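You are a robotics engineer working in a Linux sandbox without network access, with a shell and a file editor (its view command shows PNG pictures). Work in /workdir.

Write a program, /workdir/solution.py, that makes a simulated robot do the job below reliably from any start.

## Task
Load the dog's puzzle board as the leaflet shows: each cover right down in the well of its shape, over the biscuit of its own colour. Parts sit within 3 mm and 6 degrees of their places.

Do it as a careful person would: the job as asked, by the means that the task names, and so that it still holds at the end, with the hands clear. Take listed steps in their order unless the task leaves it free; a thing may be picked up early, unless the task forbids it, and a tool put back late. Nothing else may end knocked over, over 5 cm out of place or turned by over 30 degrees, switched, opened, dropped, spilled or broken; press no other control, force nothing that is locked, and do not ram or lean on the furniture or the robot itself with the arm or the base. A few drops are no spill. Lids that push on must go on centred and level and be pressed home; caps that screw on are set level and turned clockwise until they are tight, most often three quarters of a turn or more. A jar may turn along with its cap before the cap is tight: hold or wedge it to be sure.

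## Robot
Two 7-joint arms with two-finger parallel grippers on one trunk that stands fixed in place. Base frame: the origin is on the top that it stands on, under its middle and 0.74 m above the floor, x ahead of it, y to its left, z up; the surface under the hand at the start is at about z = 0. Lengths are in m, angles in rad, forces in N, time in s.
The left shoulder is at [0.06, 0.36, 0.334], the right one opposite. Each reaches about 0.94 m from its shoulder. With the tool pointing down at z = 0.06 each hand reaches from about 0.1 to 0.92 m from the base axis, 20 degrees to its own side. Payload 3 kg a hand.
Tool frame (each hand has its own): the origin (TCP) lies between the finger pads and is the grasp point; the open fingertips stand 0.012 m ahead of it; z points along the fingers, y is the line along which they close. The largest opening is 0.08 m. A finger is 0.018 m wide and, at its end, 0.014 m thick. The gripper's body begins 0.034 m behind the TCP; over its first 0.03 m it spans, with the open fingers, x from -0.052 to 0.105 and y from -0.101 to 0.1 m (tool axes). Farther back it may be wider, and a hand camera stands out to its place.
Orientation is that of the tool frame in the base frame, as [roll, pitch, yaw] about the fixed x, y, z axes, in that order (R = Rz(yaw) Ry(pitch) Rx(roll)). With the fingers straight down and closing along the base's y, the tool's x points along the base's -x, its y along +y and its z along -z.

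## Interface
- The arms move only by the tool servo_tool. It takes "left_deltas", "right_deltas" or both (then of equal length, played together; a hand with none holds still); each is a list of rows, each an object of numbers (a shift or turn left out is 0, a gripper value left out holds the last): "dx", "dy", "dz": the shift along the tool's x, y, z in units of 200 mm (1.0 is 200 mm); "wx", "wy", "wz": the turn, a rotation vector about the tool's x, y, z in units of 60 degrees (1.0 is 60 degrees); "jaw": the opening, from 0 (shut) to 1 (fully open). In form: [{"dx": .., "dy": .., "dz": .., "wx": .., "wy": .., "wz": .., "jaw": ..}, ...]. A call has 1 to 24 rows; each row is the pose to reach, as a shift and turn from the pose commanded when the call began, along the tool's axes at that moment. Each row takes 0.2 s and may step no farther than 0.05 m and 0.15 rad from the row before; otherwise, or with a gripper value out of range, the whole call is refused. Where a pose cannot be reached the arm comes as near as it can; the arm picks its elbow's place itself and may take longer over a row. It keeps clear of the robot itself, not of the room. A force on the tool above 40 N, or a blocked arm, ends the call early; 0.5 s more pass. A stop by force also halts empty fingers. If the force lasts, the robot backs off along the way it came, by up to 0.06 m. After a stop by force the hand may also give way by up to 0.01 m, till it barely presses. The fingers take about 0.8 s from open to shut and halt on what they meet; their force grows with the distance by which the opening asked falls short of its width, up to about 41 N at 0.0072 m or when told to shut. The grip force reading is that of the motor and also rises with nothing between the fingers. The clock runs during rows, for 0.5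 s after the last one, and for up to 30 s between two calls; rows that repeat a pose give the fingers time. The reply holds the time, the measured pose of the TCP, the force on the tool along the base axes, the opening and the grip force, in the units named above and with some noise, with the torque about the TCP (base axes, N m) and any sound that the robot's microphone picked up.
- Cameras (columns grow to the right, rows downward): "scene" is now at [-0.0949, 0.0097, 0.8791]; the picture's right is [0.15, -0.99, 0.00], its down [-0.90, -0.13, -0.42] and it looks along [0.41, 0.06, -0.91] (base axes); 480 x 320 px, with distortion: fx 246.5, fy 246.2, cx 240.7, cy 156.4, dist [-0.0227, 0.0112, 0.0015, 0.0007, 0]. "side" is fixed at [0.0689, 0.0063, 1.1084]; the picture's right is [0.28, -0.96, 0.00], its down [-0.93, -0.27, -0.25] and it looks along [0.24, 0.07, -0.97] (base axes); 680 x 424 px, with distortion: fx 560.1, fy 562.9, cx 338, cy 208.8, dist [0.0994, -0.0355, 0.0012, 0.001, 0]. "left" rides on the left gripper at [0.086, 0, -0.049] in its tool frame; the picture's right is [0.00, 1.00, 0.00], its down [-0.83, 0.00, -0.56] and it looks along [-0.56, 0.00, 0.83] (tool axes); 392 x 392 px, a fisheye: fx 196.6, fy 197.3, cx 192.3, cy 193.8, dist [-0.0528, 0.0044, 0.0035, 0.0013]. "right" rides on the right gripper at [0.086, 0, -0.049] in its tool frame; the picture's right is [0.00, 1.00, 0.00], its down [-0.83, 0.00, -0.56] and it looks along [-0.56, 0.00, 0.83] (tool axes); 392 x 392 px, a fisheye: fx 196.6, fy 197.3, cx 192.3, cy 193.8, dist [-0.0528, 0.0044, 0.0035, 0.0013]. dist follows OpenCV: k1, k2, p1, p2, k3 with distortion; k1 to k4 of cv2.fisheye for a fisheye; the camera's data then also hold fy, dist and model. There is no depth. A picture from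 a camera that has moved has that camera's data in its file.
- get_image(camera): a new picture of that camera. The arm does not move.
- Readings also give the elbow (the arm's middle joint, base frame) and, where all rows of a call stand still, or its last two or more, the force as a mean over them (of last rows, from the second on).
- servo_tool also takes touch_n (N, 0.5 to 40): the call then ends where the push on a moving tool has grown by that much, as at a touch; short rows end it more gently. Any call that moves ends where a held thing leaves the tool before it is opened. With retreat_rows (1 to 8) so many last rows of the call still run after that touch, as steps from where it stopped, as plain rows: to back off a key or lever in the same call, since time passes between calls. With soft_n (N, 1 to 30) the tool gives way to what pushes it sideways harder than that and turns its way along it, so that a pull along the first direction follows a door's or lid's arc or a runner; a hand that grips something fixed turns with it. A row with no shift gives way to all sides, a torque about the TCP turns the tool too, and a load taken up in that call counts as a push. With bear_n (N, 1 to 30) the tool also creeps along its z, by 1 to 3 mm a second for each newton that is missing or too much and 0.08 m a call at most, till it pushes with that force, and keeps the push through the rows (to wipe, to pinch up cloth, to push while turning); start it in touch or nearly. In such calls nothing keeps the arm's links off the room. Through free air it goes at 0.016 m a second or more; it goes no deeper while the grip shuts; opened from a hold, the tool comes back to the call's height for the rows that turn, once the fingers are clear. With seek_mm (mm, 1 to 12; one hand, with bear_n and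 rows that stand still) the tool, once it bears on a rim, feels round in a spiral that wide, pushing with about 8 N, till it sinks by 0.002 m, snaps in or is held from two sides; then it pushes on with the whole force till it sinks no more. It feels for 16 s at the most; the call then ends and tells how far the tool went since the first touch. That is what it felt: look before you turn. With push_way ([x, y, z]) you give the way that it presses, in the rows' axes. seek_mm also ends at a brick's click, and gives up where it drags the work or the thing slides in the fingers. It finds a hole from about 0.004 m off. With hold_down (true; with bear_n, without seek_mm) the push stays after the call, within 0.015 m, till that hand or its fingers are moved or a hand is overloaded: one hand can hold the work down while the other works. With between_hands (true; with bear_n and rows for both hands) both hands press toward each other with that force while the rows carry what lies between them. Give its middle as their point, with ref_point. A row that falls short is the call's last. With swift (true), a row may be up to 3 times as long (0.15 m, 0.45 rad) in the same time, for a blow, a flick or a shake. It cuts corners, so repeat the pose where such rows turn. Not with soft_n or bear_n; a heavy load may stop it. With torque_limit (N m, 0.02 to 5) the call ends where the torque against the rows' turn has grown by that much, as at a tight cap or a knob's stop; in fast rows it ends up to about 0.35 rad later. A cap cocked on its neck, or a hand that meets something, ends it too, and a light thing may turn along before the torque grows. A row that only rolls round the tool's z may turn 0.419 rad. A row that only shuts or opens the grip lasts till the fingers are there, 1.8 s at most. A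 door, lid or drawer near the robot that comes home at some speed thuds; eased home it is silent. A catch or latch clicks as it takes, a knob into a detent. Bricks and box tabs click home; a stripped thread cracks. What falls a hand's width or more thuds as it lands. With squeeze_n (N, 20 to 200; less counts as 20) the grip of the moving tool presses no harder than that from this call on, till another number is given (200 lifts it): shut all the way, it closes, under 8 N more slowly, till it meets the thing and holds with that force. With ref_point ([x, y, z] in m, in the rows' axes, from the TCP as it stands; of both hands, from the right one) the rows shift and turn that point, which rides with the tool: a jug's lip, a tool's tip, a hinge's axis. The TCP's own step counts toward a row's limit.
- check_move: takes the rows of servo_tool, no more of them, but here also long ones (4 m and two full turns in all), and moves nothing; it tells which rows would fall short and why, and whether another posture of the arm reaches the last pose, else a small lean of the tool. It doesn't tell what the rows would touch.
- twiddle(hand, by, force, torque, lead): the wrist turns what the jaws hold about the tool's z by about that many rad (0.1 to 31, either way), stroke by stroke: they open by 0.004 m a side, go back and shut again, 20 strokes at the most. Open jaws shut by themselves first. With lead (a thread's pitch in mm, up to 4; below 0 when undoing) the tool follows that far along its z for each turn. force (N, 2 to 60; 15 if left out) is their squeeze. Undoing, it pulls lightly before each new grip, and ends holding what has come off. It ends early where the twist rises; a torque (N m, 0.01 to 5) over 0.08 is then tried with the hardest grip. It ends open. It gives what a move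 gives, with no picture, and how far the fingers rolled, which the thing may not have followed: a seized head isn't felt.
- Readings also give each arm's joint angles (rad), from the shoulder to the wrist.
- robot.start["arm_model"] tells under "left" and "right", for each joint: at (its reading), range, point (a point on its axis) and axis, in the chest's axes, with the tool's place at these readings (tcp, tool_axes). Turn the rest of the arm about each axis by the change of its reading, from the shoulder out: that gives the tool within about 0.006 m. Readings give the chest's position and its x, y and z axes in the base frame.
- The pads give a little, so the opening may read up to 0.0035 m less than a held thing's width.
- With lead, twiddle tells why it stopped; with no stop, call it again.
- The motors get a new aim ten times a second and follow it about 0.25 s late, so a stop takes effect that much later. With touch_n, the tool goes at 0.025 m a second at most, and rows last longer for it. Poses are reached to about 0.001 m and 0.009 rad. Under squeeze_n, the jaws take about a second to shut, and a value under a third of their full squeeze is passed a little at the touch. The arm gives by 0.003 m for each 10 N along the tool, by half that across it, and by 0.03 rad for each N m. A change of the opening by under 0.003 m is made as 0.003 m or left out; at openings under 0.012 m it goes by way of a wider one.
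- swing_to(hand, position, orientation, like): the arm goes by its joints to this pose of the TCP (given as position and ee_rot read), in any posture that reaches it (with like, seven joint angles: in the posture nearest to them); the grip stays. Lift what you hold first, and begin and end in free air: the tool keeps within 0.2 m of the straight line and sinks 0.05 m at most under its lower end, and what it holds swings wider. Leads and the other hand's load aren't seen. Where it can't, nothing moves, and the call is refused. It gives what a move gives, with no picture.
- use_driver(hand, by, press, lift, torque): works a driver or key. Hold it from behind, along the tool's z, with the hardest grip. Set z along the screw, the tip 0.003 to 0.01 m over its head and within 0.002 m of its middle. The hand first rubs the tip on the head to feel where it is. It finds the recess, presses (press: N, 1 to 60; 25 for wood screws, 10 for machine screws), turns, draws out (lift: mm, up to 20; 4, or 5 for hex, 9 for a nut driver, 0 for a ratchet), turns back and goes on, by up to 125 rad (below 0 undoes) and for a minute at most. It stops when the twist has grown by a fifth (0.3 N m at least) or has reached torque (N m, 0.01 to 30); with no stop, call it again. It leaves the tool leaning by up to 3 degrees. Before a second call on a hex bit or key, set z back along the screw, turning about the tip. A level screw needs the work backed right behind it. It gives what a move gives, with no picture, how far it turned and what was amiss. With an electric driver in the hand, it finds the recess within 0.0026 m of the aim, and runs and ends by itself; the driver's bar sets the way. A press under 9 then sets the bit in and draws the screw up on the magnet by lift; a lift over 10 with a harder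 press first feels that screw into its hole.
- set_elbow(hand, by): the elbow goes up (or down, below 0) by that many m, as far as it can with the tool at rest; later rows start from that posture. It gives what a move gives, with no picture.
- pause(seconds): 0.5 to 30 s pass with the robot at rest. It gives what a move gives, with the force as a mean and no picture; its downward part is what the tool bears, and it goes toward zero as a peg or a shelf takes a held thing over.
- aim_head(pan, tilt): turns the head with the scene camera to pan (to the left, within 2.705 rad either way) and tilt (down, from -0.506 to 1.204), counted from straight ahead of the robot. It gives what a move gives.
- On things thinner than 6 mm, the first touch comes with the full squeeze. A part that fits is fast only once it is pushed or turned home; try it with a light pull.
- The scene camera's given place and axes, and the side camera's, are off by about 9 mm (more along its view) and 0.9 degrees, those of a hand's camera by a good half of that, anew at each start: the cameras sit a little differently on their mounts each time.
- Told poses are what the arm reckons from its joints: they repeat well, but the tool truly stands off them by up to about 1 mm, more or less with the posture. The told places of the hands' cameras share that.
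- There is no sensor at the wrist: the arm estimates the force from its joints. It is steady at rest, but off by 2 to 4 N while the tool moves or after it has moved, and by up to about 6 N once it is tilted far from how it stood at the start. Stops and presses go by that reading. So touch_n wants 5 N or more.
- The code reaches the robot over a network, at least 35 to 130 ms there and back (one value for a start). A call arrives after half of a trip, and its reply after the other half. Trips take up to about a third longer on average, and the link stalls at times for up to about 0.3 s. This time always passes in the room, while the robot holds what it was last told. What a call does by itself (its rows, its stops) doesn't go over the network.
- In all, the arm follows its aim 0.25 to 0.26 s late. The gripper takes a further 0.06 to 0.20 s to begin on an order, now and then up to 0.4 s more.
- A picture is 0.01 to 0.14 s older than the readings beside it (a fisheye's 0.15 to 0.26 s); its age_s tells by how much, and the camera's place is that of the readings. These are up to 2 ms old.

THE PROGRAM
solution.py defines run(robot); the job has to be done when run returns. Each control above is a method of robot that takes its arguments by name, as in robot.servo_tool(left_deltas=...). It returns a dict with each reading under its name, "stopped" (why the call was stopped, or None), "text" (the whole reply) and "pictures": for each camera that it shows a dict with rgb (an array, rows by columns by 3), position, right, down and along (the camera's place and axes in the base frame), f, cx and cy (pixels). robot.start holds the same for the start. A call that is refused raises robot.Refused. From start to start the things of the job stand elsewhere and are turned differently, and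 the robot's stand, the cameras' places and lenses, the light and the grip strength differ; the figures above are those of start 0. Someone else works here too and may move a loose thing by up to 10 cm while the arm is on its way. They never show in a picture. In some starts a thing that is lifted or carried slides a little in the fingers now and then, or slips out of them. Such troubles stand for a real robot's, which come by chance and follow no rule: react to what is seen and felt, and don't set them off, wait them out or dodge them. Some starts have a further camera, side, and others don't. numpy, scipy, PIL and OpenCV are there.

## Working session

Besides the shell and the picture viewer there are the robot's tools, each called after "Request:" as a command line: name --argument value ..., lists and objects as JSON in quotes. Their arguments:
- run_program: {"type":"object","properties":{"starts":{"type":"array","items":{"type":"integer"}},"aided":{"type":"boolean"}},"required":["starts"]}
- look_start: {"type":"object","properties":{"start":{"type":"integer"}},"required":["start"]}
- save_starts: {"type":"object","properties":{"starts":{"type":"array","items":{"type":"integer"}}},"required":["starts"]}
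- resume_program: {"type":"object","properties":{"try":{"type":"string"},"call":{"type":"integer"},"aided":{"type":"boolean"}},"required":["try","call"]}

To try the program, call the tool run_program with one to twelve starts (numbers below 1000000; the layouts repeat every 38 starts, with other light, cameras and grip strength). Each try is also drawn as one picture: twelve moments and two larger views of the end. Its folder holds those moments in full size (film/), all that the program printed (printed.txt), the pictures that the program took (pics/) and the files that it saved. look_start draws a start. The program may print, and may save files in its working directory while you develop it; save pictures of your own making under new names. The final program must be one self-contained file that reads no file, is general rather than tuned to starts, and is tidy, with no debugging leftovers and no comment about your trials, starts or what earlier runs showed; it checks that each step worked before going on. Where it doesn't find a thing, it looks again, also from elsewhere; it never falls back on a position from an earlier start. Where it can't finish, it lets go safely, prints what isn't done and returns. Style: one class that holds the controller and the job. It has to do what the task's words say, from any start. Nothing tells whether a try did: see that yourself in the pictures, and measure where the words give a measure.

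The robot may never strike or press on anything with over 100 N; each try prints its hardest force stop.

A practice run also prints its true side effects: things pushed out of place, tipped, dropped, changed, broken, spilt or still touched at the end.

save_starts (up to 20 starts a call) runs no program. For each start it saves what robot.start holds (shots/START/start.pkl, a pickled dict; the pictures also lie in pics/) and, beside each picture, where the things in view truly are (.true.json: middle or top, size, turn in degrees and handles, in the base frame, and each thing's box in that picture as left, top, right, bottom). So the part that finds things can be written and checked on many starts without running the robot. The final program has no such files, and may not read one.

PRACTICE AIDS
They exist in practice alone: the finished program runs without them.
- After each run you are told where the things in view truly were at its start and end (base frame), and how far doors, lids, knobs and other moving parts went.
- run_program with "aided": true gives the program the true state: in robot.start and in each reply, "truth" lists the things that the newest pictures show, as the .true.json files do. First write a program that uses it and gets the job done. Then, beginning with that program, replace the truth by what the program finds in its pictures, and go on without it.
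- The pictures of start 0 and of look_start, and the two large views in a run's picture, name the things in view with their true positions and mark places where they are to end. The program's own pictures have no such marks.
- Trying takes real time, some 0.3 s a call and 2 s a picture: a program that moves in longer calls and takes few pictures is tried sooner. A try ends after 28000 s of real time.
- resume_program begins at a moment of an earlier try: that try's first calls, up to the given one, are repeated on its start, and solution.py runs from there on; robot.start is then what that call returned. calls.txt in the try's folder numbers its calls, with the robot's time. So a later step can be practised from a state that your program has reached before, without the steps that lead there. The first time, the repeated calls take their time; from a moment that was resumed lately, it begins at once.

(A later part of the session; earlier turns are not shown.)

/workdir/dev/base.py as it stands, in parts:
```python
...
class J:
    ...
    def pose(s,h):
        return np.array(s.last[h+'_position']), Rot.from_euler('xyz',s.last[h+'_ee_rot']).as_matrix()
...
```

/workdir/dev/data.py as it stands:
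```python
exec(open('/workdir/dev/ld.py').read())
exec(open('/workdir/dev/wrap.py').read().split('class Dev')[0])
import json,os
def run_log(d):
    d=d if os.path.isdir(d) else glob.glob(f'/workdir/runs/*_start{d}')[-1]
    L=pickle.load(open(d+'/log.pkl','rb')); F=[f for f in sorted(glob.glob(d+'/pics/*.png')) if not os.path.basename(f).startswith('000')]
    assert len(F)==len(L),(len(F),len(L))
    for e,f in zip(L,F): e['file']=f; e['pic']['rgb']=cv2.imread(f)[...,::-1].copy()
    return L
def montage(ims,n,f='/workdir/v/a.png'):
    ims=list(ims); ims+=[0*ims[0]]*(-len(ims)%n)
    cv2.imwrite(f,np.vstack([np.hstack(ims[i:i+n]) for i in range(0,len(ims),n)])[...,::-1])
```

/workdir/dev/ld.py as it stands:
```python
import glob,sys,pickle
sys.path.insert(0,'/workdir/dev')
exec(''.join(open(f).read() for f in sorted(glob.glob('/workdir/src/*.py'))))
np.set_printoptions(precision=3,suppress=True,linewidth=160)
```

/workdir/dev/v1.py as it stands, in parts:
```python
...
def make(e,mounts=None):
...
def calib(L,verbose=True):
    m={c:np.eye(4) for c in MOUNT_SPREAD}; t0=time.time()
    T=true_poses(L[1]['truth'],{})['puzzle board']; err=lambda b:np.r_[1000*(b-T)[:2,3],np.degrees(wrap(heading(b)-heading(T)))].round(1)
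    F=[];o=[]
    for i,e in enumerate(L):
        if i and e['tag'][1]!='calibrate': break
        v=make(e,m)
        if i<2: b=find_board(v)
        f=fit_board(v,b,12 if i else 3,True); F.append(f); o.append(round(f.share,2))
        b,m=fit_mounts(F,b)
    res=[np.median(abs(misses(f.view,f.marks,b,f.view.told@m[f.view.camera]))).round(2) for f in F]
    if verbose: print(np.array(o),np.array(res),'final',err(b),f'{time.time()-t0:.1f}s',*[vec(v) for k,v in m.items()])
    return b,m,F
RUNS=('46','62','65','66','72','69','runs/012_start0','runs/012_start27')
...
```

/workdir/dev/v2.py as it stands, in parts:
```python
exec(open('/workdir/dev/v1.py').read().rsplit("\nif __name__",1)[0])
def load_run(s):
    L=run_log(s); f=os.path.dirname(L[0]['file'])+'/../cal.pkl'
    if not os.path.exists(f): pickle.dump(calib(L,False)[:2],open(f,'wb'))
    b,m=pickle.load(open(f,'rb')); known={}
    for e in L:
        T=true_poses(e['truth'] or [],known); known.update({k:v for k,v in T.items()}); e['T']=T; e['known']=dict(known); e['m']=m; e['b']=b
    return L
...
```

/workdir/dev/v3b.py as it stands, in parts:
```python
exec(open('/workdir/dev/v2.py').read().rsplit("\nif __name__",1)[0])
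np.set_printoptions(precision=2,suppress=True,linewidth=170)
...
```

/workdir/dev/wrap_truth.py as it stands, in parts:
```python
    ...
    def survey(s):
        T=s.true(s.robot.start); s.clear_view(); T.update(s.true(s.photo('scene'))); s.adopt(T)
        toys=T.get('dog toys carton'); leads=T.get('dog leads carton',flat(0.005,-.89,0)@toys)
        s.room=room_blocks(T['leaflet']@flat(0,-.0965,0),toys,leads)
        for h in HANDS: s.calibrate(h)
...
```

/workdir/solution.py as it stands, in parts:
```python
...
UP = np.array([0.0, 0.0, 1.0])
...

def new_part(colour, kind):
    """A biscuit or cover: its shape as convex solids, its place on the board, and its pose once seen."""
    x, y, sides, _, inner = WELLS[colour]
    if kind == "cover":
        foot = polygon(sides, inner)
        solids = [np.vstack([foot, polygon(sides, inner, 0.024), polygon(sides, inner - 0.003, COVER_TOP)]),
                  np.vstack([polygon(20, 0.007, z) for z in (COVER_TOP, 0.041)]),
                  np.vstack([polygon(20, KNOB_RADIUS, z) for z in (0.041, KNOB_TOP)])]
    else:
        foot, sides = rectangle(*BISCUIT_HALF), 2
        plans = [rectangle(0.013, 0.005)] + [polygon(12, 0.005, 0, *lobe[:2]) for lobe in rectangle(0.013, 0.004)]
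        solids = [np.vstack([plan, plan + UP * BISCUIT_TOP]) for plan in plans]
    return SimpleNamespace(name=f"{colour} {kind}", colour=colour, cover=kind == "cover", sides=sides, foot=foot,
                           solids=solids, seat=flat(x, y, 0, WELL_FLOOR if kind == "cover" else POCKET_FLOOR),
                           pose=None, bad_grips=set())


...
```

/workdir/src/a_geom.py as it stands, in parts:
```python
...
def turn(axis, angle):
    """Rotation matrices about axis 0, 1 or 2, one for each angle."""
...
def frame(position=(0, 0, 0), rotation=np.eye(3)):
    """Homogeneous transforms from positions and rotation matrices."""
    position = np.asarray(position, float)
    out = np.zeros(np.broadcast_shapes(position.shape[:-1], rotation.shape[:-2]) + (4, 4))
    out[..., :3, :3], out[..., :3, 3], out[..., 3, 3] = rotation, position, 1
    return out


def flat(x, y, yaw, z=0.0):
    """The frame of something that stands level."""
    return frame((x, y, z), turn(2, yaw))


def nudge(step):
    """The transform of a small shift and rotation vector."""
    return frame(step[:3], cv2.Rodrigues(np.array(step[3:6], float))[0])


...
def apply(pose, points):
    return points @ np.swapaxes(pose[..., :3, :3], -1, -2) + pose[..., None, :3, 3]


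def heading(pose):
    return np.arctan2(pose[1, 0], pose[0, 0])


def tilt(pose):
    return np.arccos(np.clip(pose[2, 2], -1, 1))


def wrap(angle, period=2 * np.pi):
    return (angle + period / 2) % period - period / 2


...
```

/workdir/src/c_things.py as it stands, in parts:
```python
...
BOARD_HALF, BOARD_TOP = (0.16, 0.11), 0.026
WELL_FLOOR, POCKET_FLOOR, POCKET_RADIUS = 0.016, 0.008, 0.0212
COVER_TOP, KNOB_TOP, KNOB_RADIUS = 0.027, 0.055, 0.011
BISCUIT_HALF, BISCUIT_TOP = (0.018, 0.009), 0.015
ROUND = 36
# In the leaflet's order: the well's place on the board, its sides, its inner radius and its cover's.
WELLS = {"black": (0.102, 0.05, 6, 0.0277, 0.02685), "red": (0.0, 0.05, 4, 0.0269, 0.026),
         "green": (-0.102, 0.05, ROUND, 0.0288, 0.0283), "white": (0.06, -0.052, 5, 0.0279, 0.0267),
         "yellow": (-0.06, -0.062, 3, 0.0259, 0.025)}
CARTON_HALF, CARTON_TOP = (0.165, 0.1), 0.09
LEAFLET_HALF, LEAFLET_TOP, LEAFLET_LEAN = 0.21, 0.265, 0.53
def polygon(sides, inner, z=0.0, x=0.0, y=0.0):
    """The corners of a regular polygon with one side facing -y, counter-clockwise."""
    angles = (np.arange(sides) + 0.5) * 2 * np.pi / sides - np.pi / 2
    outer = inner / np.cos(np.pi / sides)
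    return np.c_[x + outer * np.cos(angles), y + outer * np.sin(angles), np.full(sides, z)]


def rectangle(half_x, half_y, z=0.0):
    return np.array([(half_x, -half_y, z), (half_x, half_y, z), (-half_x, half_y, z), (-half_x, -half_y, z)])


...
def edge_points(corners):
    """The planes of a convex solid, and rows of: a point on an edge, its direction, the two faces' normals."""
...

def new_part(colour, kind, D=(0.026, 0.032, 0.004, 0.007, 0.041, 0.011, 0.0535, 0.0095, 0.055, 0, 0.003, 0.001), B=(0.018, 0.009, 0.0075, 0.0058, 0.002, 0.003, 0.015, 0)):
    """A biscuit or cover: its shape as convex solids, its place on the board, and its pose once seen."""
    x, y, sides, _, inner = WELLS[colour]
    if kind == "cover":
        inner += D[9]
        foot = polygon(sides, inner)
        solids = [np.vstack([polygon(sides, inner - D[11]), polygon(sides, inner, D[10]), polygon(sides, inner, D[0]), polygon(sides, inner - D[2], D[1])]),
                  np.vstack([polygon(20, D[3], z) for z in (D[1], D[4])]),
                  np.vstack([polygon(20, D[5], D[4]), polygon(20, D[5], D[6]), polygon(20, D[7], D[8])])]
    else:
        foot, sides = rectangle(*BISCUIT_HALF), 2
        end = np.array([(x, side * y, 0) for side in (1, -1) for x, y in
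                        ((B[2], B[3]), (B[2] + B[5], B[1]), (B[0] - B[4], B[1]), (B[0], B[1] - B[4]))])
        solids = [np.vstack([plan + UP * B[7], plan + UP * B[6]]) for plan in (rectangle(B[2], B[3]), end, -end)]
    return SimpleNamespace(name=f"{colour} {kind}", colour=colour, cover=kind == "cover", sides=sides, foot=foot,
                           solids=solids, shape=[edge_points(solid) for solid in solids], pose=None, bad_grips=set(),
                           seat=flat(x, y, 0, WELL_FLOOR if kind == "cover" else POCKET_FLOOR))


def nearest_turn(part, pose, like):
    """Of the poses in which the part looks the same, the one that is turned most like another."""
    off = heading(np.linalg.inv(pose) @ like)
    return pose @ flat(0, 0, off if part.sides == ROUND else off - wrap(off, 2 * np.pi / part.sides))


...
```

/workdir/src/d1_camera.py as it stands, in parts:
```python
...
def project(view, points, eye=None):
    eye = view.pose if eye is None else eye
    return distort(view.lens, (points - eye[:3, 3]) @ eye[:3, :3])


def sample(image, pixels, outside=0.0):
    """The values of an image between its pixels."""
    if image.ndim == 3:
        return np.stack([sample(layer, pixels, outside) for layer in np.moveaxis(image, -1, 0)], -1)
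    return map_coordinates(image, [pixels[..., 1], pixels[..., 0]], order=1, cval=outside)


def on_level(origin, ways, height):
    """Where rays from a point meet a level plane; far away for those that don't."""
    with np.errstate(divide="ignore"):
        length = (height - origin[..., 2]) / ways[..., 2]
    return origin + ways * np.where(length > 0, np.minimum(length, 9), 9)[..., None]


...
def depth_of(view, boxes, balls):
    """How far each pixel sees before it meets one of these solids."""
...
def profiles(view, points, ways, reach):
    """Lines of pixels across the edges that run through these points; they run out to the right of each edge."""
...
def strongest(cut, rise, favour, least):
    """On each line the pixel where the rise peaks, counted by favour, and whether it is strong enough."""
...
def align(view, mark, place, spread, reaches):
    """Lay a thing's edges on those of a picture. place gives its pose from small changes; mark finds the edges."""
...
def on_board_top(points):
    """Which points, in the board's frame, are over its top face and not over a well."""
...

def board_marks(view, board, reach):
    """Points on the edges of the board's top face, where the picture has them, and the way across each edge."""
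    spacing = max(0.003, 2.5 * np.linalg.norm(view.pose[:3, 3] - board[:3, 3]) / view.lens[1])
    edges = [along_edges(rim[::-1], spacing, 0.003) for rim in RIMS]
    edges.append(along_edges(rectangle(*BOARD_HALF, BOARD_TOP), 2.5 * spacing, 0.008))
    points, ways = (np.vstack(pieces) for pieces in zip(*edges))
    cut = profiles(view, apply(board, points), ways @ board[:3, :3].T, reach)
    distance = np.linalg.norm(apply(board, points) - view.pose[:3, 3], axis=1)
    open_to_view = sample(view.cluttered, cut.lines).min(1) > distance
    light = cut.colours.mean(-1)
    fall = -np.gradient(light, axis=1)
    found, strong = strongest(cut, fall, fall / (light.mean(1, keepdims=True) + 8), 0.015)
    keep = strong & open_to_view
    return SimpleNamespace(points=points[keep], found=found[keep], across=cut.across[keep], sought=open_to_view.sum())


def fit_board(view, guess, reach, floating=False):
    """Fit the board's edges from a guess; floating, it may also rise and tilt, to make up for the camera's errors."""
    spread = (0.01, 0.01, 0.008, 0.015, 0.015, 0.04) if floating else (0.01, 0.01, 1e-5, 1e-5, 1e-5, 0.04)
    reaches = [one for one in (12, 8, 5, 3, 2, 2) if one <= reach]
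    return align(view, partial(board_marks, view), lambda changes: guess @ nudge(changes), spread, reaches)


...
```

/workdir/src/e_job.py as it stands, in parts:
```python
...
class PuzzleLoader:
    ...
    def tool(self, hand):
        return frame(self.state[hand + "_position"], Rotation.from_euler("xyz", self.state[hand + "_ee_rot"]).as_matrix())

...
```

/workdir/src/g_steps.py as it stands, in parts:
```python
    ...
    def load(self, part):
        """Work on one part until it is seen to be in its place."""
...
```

```bash
cd /workdir; export OMP_NUM_THREADS=1; python - <<'E'
s=open('src/c_things.py').read()
a=s.index("def new_part"); b=s.index("    return SimpleNamespace(name=f")
s=s[:a]+'''def new_part(colour, kind):
    """A biscuit or cover: its shape as convex solids, its place on the board, and its pose once seen."""
    x, y, sides, _, inner = WELLS[colour]
    if kind == "cover":
        foot = polygon(sides, inner)
        solids = [np.vstack([polygon(sides, inner - inset, z) for inset, z in COVER_BODY])]
        solids += [np.vstack([polygon(20, radius, z) for radius, z in rings]) for rings in (COVER_NECK, COVER_KNOB)]
    else:
        foot, sides = rectangle(*BISCUIT_HALF), 2
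        end = np.array([(along, side * across, 0) for along, across in BISCUIT_END for side in (1, -1)])
        solids = [np.vstack([plan + UP * z for z in BISCUIT_FACES]) for plan in (rectangle(*BISCUIT_END[0]), end, -end)]
'''+s[b:]
s=s.replace("""COVER_TOP, KNOB_TOP, KNOB_RADIUS = 0.027, 0.055, 0.011
BISCUIT_HALF, BISCUIT_TOP = (0.018, 0.009), 0.015
""","""COVER_TOP, KNOB_TOP, KNOB_RADIUS = 0.0334, 0.055, 0.011
# A cover from the foot up: the body's inset at each height, then the radii of the neck and the knob.
COVER_BODY = (0.0011, 0), (0, 0.003), (0, 0.028), (0.004, COVER_TOP)
COVER_NECK = (0.0075, COVER_TOP), (0.0075, 0.0422)
COVER_KNOB = (0.0108, 0.0422), (0.0108, 0.054), (0.0098, KNOB_TOP)
BISCUIT_HALF, BISCUIT_TOP = (0.018, 0.009), 0.015
# A biscuit as it looks, with its edges rounded off: a quarter of its outline, and the heights of its faces.
BISCUIT_END = (0.0071, 0.0054), (0.0101, 0.0087), (0.016, 0.0087), (0.0174, 0.0073)
BISCUIT_FACES = 0.0014, 0.0149
""").replace("0.0288, 0.0283","0.0288, 0.0282")
open('src/c_things.py','w').write(s)
E
cat > dev/v4.py <<'E'
exec(open('/workdir/dev/v2.py').read().rsplit("\nif __name__",1)[0])
P={p.name:p for p in [new_part(c,k) for c in WELLS for k in('biscuit','cover')]}
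def room_boxes(K):
    toys=K.get('dog toys carton'); leads=K.get('dog leads carton',flat(.005,-.89,0)@toys); leaf=K['leaflet']@flat(0,-.0965,0)
    return [box(t,(-.17,-.105,0),(.17,.105,.095)) for t in(toys,leads)]+[box(leaf@frame(rotation=turn(0,-np.arctan(LEAFLET_LEAN))),(-.215,-.005,-.1),(.215,.15,.305))],toys
out=[]
for s in RUNS+tuple(sys.argv[1:]):
    L=load_run(s); K={}
    for e in L[::-1]: K.update(e['T'])
    for i,e in enumerate(L):
        v=make(e,e['m']); bx,toys=room_boxes(K); d=np.minimum(v.depth,depth_of(v,bx,np.zeros((0,4))))
        G=on_level(v.pose[:3,3],v.rays@v.pose[:3,:3].T,0); ok=(d>8)&(G[...,0]>-.05)&(G[...,0]<toys[0,3]+.1)&(G[...,1]<toys[1,3]+.2)&(G[...,1]>toys[1,3]-1.08)&(np.linalg.norm(G-v.pose[:3,3],axis=-1)<(1.3 if e['cam']=='scene' else .8))
        lab=np.zeros(ok.shape,np.uint8); near=np.zeros(ok.shape,np.uint8)
        poses={n:e['known'][n] for n in P if n in e['known']}
        if e['held']: poses[e['held'][0]]=v.tool@e['held'][1] if e['cam']!='scene' else None
        for n in sorted(poses,key=lambda n:-np.linalg.norm(poses[n][:3,3]-v.pose[:3,3])):
            if poses[n] is None: continue
            M=np.zeros(ok.shape,np.uint8); T=poses[n]; p=P[n]; held=e['held'] and e['held'][0]==n
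            if not p.cover and poses.get(p.colour+' cover',T*0)[2,3]>.01 and not(e['held'] and e['held'][0]==p.colour+' cover'): continue
            if ((T[:3,3]-v.pose[:3,3])@v.pose[:3,2])<0: continue
            for S in p.solids:
                W=apply(T,S)
                if p.cover and T[2,3]>.01 and not held: W[:,2]=np.maximum(W[:,2],.026)
                cv2.fillConvexPoly(M,cv2.convexHull(np.round(project(v,W)*16).astype(np.int32)),1,8,4)
            near|=cv2.dilate(M,np.ones((7,7),np.uint8)); lab[M>0]=0
            k=3 if M.sum()<300 else 5; E=cv2.erode(M,np.ones((k,k),np.uint8))>0
            if not p.cover and .004<T[2,3]<.012 and not held:
                q=apply(np.linalg.inv(e['b']),on_level(v.pose[:3,3],v.rays[E]@v.pose[:3,:3].T,BOARD_TOP)); E[E]=~on_board_top(q)
            if n in e['T'] or held: lab[E]=1+list(WELLS).index(p.colour)+5*p.cover
        lab[near==0]=11; lab[~ok]=0
        out.append((s,i,e['cam'],v.rgb.astype(np.uint8),ok,lab))
pickle.dump(out,open('dev/labels.pkl','wb')); print(len(out))
E
python dev/v4.py; cat > dev/v5.py <<'E'
exec(open('/workdir/dev/data.py').read())
D=pickle.load(open('dev/labels.pkl','rb')); rng=np.random.default_rng(0)
X=[];Y=[];W=[]
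for s,i,c,rgb,ok,lab in D:
    g=np.log(gaussian_filter(rgb.astype(np.float32),(.8,.8,0))+6); f=np.dstack([g[...,0]-g[...,1],g[...,1]-g[...,2],g[...,1]])
    w=np.median(f[ok],0); W.append(w)
    for k in range(1,12):
        q=f[lab==k]
        if len(q): q=q[rng.integers(len(q),size=min(len(q)*3,3000 if k==11 else 100))]; X.append(np.c_[q-w,np.tile(w,(len(q),1))]); Y+=[k]*len(q)
X=np.vstack(X);Y=np.array(Y); print(np.percentile(W,[0,5,50,95,100],axis=0))
col=[(0,0,0),(255,0,0),(0,170,0),(120,120,255),(230,200,0)]*2+[(200,160,130)]
ims=[]
for a,b,ra,rb in((0,1,(-1.3,1.6),(-1,1.5)),(0,2,(-1.3,1.6),(-3,1.2)),(1,2,(-1,1.5),(-3,1.2))):
  for ks in(range(1,6),range(6,11)):
    im=np.full((480,520,3),255,np.uint8); idx=np.r_[np.flatnonzero(Y==11)[::3],rng.permutation(np.flatnonzero(np.isin(Y,ks)))[::4]]
    u=((X[idx,a]-ra[0])/(ra[1]-ra[0])*519).clip(0,519).astype(int); v=(479-(X[idx,b]-rb[0])/(rb[1]-rb[0])*479).clip(0,479).astype(int); im[v,u]=np.array(col)[Y[idx]-1]
    for t in np.arange(-3,2,.5):
        cv2.line(im,(int((t-ra[0])/(ra[1]-ra[0])*519),0),(int((t-ra[0])/(ra[1]-ra[0])*519),480),(0,0,0) if t==0 else (210,210,210)); y=int(479-(t-rb[0])/(rb[1]-rb[0])*479); cv2.line(im,(0,y),(520,y),(0,0,0) if t==0 else (210,210,210))
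    ims.append(im)
montage(ims[::2]+ims[1::2],3)
E
python dev/v5.py
```

```text
338
[[0.175 0.268 3.923]
 [0.213 0.315 4.249]
 [0.312 0.413 4.737]
 [0.436 0.521 5.009]
 [0.569 0.627 5.132]]
```

View /workdir/v/a.png

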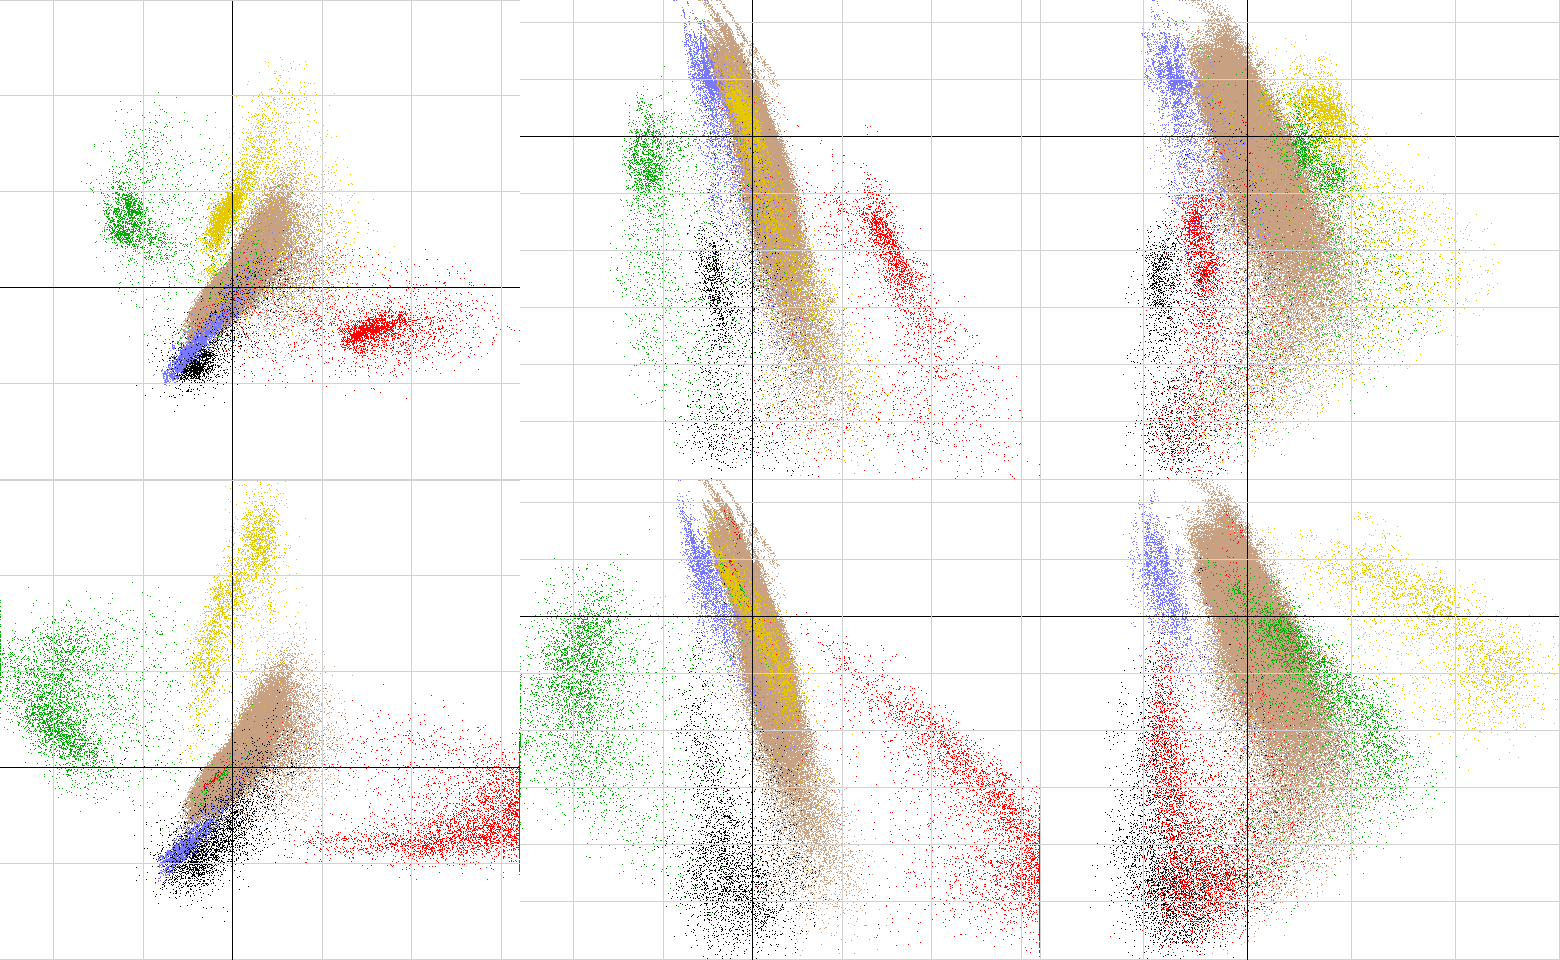

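```bash
cd /workdir; export OMP_NUM_THREADS=1; cat > dev/v6.py <<'E'
exec(open('/workdir/dev/data.py').read())
from scipy.optimize import minimize
np.set_printoptions(precision=2,suppress=True,linewidth=170)
D=pickle.load(open('dev/labels.pkl','rb')); rng=np.random.default_rng(0)
def feats(rgb,ok,off,sig,loc):
    g=np.log(gaussian_filter(rgb.astype(np.float32),(sig,sig,0))+off); f=np.dstack([g[...,0]-g[...,1],g[...,1]-g[...,2],g[...,1]])
    w=np.median(f[ok],0); f=f-w
    if not loc: return f
    wood=ok&(abs(f[...,0]+.18*f[...,2])<.2)&(abs(f[...,1]+.25*f[...,2])<.25)&(f[...,2]>-1)
    m=gaussian_filter((f*wood[...,None])[::4,::4],(loc/4,loc/4,0))/(gaussian_filter(wood[::4,::4]*1.,loc/4)+.02)[...,None]
    return np.dstack([f,cv2.resize(m,f.shape[1::-1])])
def fit(off,sig,loc):
    X=[];Y=[]
    for s,i,c,rgb,ok,lab in D:
        f=feats(rgb,ok,off,sig,loc)
        for k in range(1,12):
            q=f[lab==k]
            if len(q): q=q[rng.integers(len(q),size=min(len(q)*3,600 if k==11 else 60 if k<6 else 30))]; X.append(q); Y+=[k]*len(q)
    X=np.vstack(X); X=np.c_[X,np.ones(len(X))]; K=np.array(Y); Y=np.where(K==11,5,(K-1)%5)
    def loss(w):
        Z=np.c_[X@w.reshape(-1,5),np.zeros(len(X))]; Z-=Z.max(1,keepdims=True); p=np.exp(Z); p/=p.sum(1,keepdims=True); py=p[np.arange(len(Y)),Y]
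        G=p.copy(); G[np.arange(len(Y)),Y]-=1; G*=(py/(py+.01))[:,None]
        return -np.log(py+.01).sum()+.5*(w**2).sum(),(X.T@G[:,:5]).ravel()+w
    w=minimize(loss,np.zeros(X.shape[1]*5),jac=True,method='L-BFGS-B').x.reshape(-1,5); pr=np.c_[X@w,np.zeros(len(X))].argmax(1)
    print(off,sig,loc,'recall',np.array([(pr[K==k]==Y[K==k]).mean() for k in range(1,12)]),'wood->',np.array([(pr[K==11]==c).mean()*100 for c in range(5)]),round(loss(w.ravel())[0]/len(X),4)); return w
for cfg in((6,.8,0),(15,.8,0),(15,.6,0),(15,.8,25)): w=fit(*cfg); print(w.T)
E
python dev/v6.py
```

```text
6 0.8 0 recall [0.84 0.9  0.93 0.8  0.82 0.88 0.97 0.97 0.96 0.98 0.99] wood-> [0.23 0.1  0.03 0.11 0.12] 0.1201
[[-26.55 -20.25  -8.82 -11.03]
 [ 21.78 -17.64   0.98  -7.26]
 [-43.3    9.07  -7.24  -9.01]
 [-18.44 -22.11  -4.94  -6.96]
 [-15.8   29.98   3.3   -7.1 ]]
15 0.8 0 recall [0.83 0.89 0.92 0.79 0.8  0.9  0.97 0.97 0.94 0.98 0.99] wood-> [0.3  0.09 0.03 0.1  0.07] 0.1272
[[-27.32 -20.65  -7.36 -10.93]
 [ 22.89 -20.9    0.19  -7.33]
 [-45.6   12.02  -7.    -8.85]
 [-18.13 -22.64  -3.17  -6.8 ]
 [-18.19  34.27  -0.1   -6.85]]
15 0.6 0 recall [0.85 0.89 0.91 0.79 0.79 0.89 0.97 0.97 0.94 0.98 0.99] wood-> [0.28 0.09 0.03 0.09 0.08] 0.1302
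[[-27.31 -21.59  -7.48 -11.32]
 [ 21.5  -19.34   0.05  -7.41]
 [-45.25  11.94  -7.    -8.93]
 [-18.03 -22.61  -3.3   -6.79]
 [-17.16  33.49   0.19  -6.83]]
15 0.8 25 recall [0.86 0.9  0.92 0.81 0.82 0.9  0.97 0.97 0.94 0.98 0.99] wood-> [0.27 0.1  0.03 0.07 0.11] 0.1224
[[-27.29 -21.47  -7.34  12.49   7.62   5.21 -10.52]
 [ 21.98 -21.31  -0.36  -5.25   3.21   3.08  -7.4 ]
 [-43.77  10.49  -7.16  11.28   3.84   4.77  -8.47]
 [-17.57 -23.53  -3.08   5.56   6.75   2.22  -6.49]
 [-11.22  36.47   0.35  -1.3  -17.13   1.33  -6.46]]
```

```bash
cd /workdir; export OMP_NUM_THREADS=1; python - <<'E'
s=open('src/c_things.py').read()
a=s.index("def new_part"); b=s.index("def nearest_turn")
s=s[:a]+'''def new_thing(name, colour, solids, **more):
    """Something to be found by its colour and shape; the shape is given as convex solids."""
    return SimpleNamespace(name=name, colour=colour, solids=solids, shape=[edge_points(solid) for solid in solids],
                           middle=np.vstack(solids).mean(0), pose=None, **more)


def new_part(colour, kind):
    """A biscuit or cover, with its seat on the board and the height above which its true colour shows."""
    x, y, sides, _, inner = WELLS[colour]
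    if kind == "cover":
        foot, floor, plain = polygon(sides, inner), WELL_FLOOR, COVER_BODY[2][1]
        solids = [np.vstack([polygon(sides, inner - inset, z) for inset, z in COVER_BODY])]
        solids += [np.vstack([polygon(20, radius, z) for radius, z in rings]) for rings in (COVER_NECK, COVER_KNOB)]
    else:
        foot, floor, plain, sides = rectangle(*BISCUIT_HALF), POCKET_FLOOR, BISCUIT_TOP, 2
        end = np.array([(along, side * across, 0) for along, across in BISCUIT_END for side in (1, -1)])
        solids = [np.vstack([plan + UP * z for z in BISCUIT_FACES]) for plan in (rectangle(*BISCUIT_END[0]), end, -end)]
    return new_thing(f"{colour} {kind}", colour, solids, cover=kind == "cover", sides=sides, foot=foot, plain=plain,
                     seat=flat(x, y, 0, floor), seen_from=np.inf, bad_grips=set())


def new_room():
    """The leaflet that leans behind the board, and the cartons to its left and right."""
    sheet = np.array([(x, LEAFLET_LEAN * z + y, z) for x, y, z in
                      product((-LEAFLET_HALF, LEAFLET_HALF), (0, 0.003), (0, LEAFLET_TOP))])
    carton = np.vstack([rectangle(*CARTON_HALF, z) for z in (0, CARTON_TOP)])
    return [new_thing("leaflet", "white", [sheet], plain=0), new_thing("toys", "green", [carton], plain=0),
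            new_thing("leads", "white", [carton], plain=0)]


'''+s[b:]
open('src/c_things.py','w').write(s)
E
cat > src/d2_parts.py <<'E'
# ---------------------------------------------------------------- seeing the parts

# For each colour, how it is told from wood: weights of red over green, green over blue, brightness and 1.
COLOUR_WEIGHTS = {"black": (-26.5, -20.2, -8.8, -11.0), "red": (21.8, -17.6, 1.0, -7.3), "green": (-43.3, 9.1, -7.2, -9.0),
                  "white": (-18.4, -22.1, -4.9, -7.0), "yellow": (-15.8, 30.0, 3.3, -7.1)}


def colour_maps(view, wood):
    """How likely each pixel is of each colour, judged against the wood in the same picture."""
    red, green, blue = np.moveaxis(np.log(gaussian_filter(view.rgb, (0.8, 0.8, 0)) + 6), -1, 0)
    traits = np.dstack([red - green, green - blue, green])
    traits -= np.median(traits[wood] if wood.sum() > 500 else traits[view.depth > 8], 0)
    weights = np.array(list(COLOUR_WEIGHTS.values()), np.float32)
    odds = np.exp(np.minimum(traits @ weights[:, :3].T + weights[:, 3], 60))
    return dict(zip(COLOUR_WEIGHTS, np.moveaxis(odds / (1 + odds.sum(-1, keepdims=True)), -1, 0)))


def outlines(view, thing, pose, floor=0.0):
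    """The pixels round each solid of a thing, with all that lies under the floor raised to it."""
    return [project(view, np.maximum(apply(pose, solid), (-9, -9, floor))) for solid in thing.solids]


def paint(image, polygons, value):
    for pixels in polygons:
        cv2.fillConvexPoly(image, cv2.convexHull(np.round(pixels * 16).astype(np.int32)), value, shift=4)
    return image


def match(view, thing, pose, yaws, evidence, floor=0.0):
    """Shift and turn a thing on its level until its outline best covers the evidence (1 for, -1 against, 0 hidden)."""
    half, wide = 36, 72
    for turns in (yaws, (0, -0.08, 0.08), (0,)):
        middle = apply(pose, thing.middle[None])
        centre = project(view, middle)[0]
        scale = 26 / np.linalg.norm(np.vstack(outlines(view, thing, pose)) - centre, axis=1).max()
        patch = cv2.warpAffine(evidence, np.c_[np.eye(2) * scale, wide - scale * centre], (2 * wide + 1,) * 2)
        found = []
        for yaw in turns:
            turned = flat(*middle[0, :2], yaw) @ flat(*-middle[0, :2], 0) @ pose
            template = np.zeros((2 * half + 1,) * 2, np.float32)
            for level, weight in ((floor, 0.35), (pose[2, 3] + thing.plain * (tilt(pose) < 0.1), 1)):
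                paint(template, [(pixels - centre) * scale + half for pixels in outlines(view, thing, turned, max(level, floor))], weight)
            _, score, _, corner = cv2.minMaxLoc(cv2.matchTemplate(patch, template, cv2.TM_CCORR))
            found.append((score, corner, turned, template))
        _, (column, row), pose, template = max(found, key=lambda one: one[0])
        slope = (project(view, middle + 0.001 * np.eye(3)[:2]) - centre).T / 0.001
        shift = np.linalg.lstsq(slope, np.array([column + half - wide, row + half - wide]) / scale, rcond=None)[0]
        pose = flat(*shift, 0) @ pose
    window = patch[row:row + 2 * half + 1, column:column + 2 * half + 1]
    shown, coloured = abs(window), np.maximum(window, 0)
    ring = cv2.dilate(template, np.ones((15, 15))) * (template == 0) > 0
    return SimpleNamespace(pose=pose, shown=(template * shown).sum() / template.sum(),
                           overlap=(template * coloured).sum() / ((template * shown).sum() + coloured[ring].sum() + 1))


def seen_edges(thing, eye):
    """The points on a thing's outline and creases that show from a place in its frame, and their directions."""
    found = []
    for index, (_, rows) in enumerate(thing.shape):
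        points, _, one, other = np.moveaxis(rows, 1, 0)
        facing = [((eye - points) * normals).sum(1) > 0 for normals in (one, other)]
        rows = rows[(facing[0] != facing[1]) | (facing[0] & ((one * other).sum(1) < 0.85))]
        for planes, _ in thing.shape[:index] + thing.shape[index + 1:]:
            rate = (eye - rows[:, 0]) @ planes[:, :3].T + 1e-12
            crossing = (0.0003 - rows[:, 0] @ planes[:, :3].T - planes[:, 3]) / rate
            rows = rows[np.where(rate < 0, crossing, 0).max(1).clip(0) > np.where(rate > 0, crossing, 1).min(1)]
        found.append(rows)
    return np.moveaxis(np.vstack(found), 1, 0)[:2]


def behind_board(view, board, points):
    """Which points the board hides."""
    eye, points = (np.linalg.inv(board) @ view.pose)[:3, 3], apply(np.linalg.inv(board), points)
    return (points[:, 2] < BOARD_TOP) & on_board_top(on_level(points, eye - points, BOARD_TOP))


def thing_marks(view, thing, board, depth, pose, reach):
    """Points on a thing's edges, where the picture has them, and the way across each edge."""
    points, ways = seen_edges(thing, (np.linalg.inv(pose) @ view.pose)[:3, 3])
    world = apply(pose, points)
    cut = profiles(view, world, ways @ pose[:3, :3].T, reach)
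    near = cut.lines[:, abs(cut.steps) < 2]
    open_to_view = sample(depth, near).min(1) > np.linalg.norm(world - view.pose[:3, 3], axis=1)
    open_to_view &= ~behind_board(view, board, world - UP * 0.0005)
    change = np.linalg.norm(np.gradient(cut.colours, axis=1), axis=-1)
    found, strong = strongest(cut, change, np.sqrt(change / (cut.colours.mean((1, 2))[:, None] + 15)), 0.15)
    keep = strong & open_to_view
    return SimpleNamespace(points=points[keep], found=found[keep], across=cut.across[keep], sought=open_to_view.sum())


def fit_thing(view, thing, board, depth, pose, spread, reaches, about=None):
    """Fit a thing's edges from a guess; it may shift and turn by this spread, about its middle or in another frame."""
    about = frame(apply(pose, thing.middle[None])[0]) if about is None else about
    inside = np.linalg.inv(about) @ pose
    return align(view, partial(thing_marks, view, thing, board, depth), lambda changes: about @ nudge(changes) @ inside,
                 np.maximum(spread, 1e-5), reaches)


E
sed -i 's/def board_marks(view, board, reach)/def board_marks(view, depth, board, reach)/; s/sample(view.cluttered, cut.lines)/sample(depth, cut.lines)/; s/def fit_board(view, guess, reach/def fit_board(view, depth, guess, reach/; s/partial(board_marks, view)/partial(board_marks, view, depth)/' src/d1_camera.py; sed -i 's/fit_board(v,b,/fit_board(v,v.depth,b,/' dev/v1.py
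cat > dev/v7.py <<'E'
exec(open('/workdir/dev/v2.py').read().rsplit("\nif __name__",1)[0])
np.set_printoptions(precision=2,suppress=True,linewidth=170)
def room_test(v,board,K):
    G=on_level(v.pose[:3,3],v.rays@v.pose[:3,:3].T,0); wood=(v.depth>8)&(abs(G[...,0]-.2)<.2)&(abs(G[...,1])<.5)
    C=colour_maps(v,wood); depth=v.depth.copy(); o=[]; im=v.rgb.astype(np.uint8).copy()
    for t,dy,n in zip(new_room(),(0,.45,-.45),('leaflet','dog toys carton','dog leads carton')):
        p=cv2.morphologyEx((C[t.colour]>.5).astype(np.float32),cv2.MORPH_CLOSE,np.ones((7,7))); ev=(2*p-1)*(depth>8)
        m=match(v,t,flat(board[0,3]+.22,board[1,3]+dy,-np.pi/2),np.radians([0,-5,5,-10,10]),ev.astype(np.float32))
        f=fit_thing(v,t,board,depth,m.pose,(.01,.01,0,0,0,.05),(4,3,2,2)); paint(depth,outlines(v,t,f.pose),.5)
        T=K.get(n); T=T@flat(0,-.0965,0) if n=='leaflet' and T is not None else T
        er=lambda b:np.r_[1000*(b-T)[:2,3],np.degrees(wrap(heading(b)-heading(T)))].round().astype(int) if T is not None else None
        o+=[round(float(m.overlap),2),er(m.pose),er(f.pose),round(float(f.share),2),'|']
        for q in project(v,apply(f.pose,f.marks.points)): cv2.circle(im,tuple(q.astype(int)),0,(0,255,255))
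    print(*o); return im,C
if __name__=='__main__':
    ims=[]
    for s in RUNS:
        L=load_run(s); K={}
        for e in L[::-1]: K.update(e['T'])
        t0=time.time(); im,C=room_test(make(L[0],L[0]['m']),L[0]['b'],K); 
        col=dict(black=(0,0,0),red=(255,0,0),green=(0,170,0),white=(255,255,255),yellow=(255,230,0)); cm=128+sum(C[k][...,None]*(np.array(col[k])-128.) for k in col)
        ims+=[im,cm.astype(np.uint8)]
    montage(ims[:6:2]+ims[1:6:2],3)
E
python dev/v7.py
```

```text
0.73 [27  4 -1] [7 1 0] 0.98 | 0.81 [-2  1 -2] [-1 -1  0] 0.8 | 0.79 [ 4  2 -2] [-1  1  0] 0.95 |
0.68 [ 52 -15   6] [ 53 -17   2] 0.72 | 0.98 [-3  5 -2] [-1  3  1] 0.84 | 0.77 [ 6  8 -2] [-2  5  0] 0.93 |
0.76 [ 8 -4  0] [ 8  0 -1] 0.98 | 0.78 [ 1 -2 -2] [5 0 0] 0.91 | 0.74 [-5  1 -2] [-4  2  0] 0.93 |
0.73 [26  2 -5] [11  3 -1] 0.9 | 0.78 [-1  2  3] [4 3 0] 0.79 | 0.82 [ 4  1 -2] [0 2 0] 0.96 |
0.75 [22 -4  5] [7 1 0] 0.99 | 0.93 [-4  3 -2] [-4 -1  0] 0.77 | 0.74 [ 2 -1 -2] [2 1 0] 0.97 |
0.73 [17  4 -5] [9 0 1] 0.68 | 0.75 [-9 -6 -2] [-5 -1  1] 0.87 | 0.73 [ 12 -11   3] [ 3 -3  0] 0.95 |
0.78 [ 8  0 -2] [8 1 0] 0.91 | 0.77 [-4 -6 -2] [ 0 -2  0] 0.88 | 0.74 [ 1 -8 -2] [ 0 -3  0] 0.94 |
0.77 [9 1 0] [11  0  0] 0.75 | 0.76 [ 2  5 -2] [-1  2  1] 0.87 | 0.76 [ 8 -3  3] [ 4 -1  0] 0.98 |
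```

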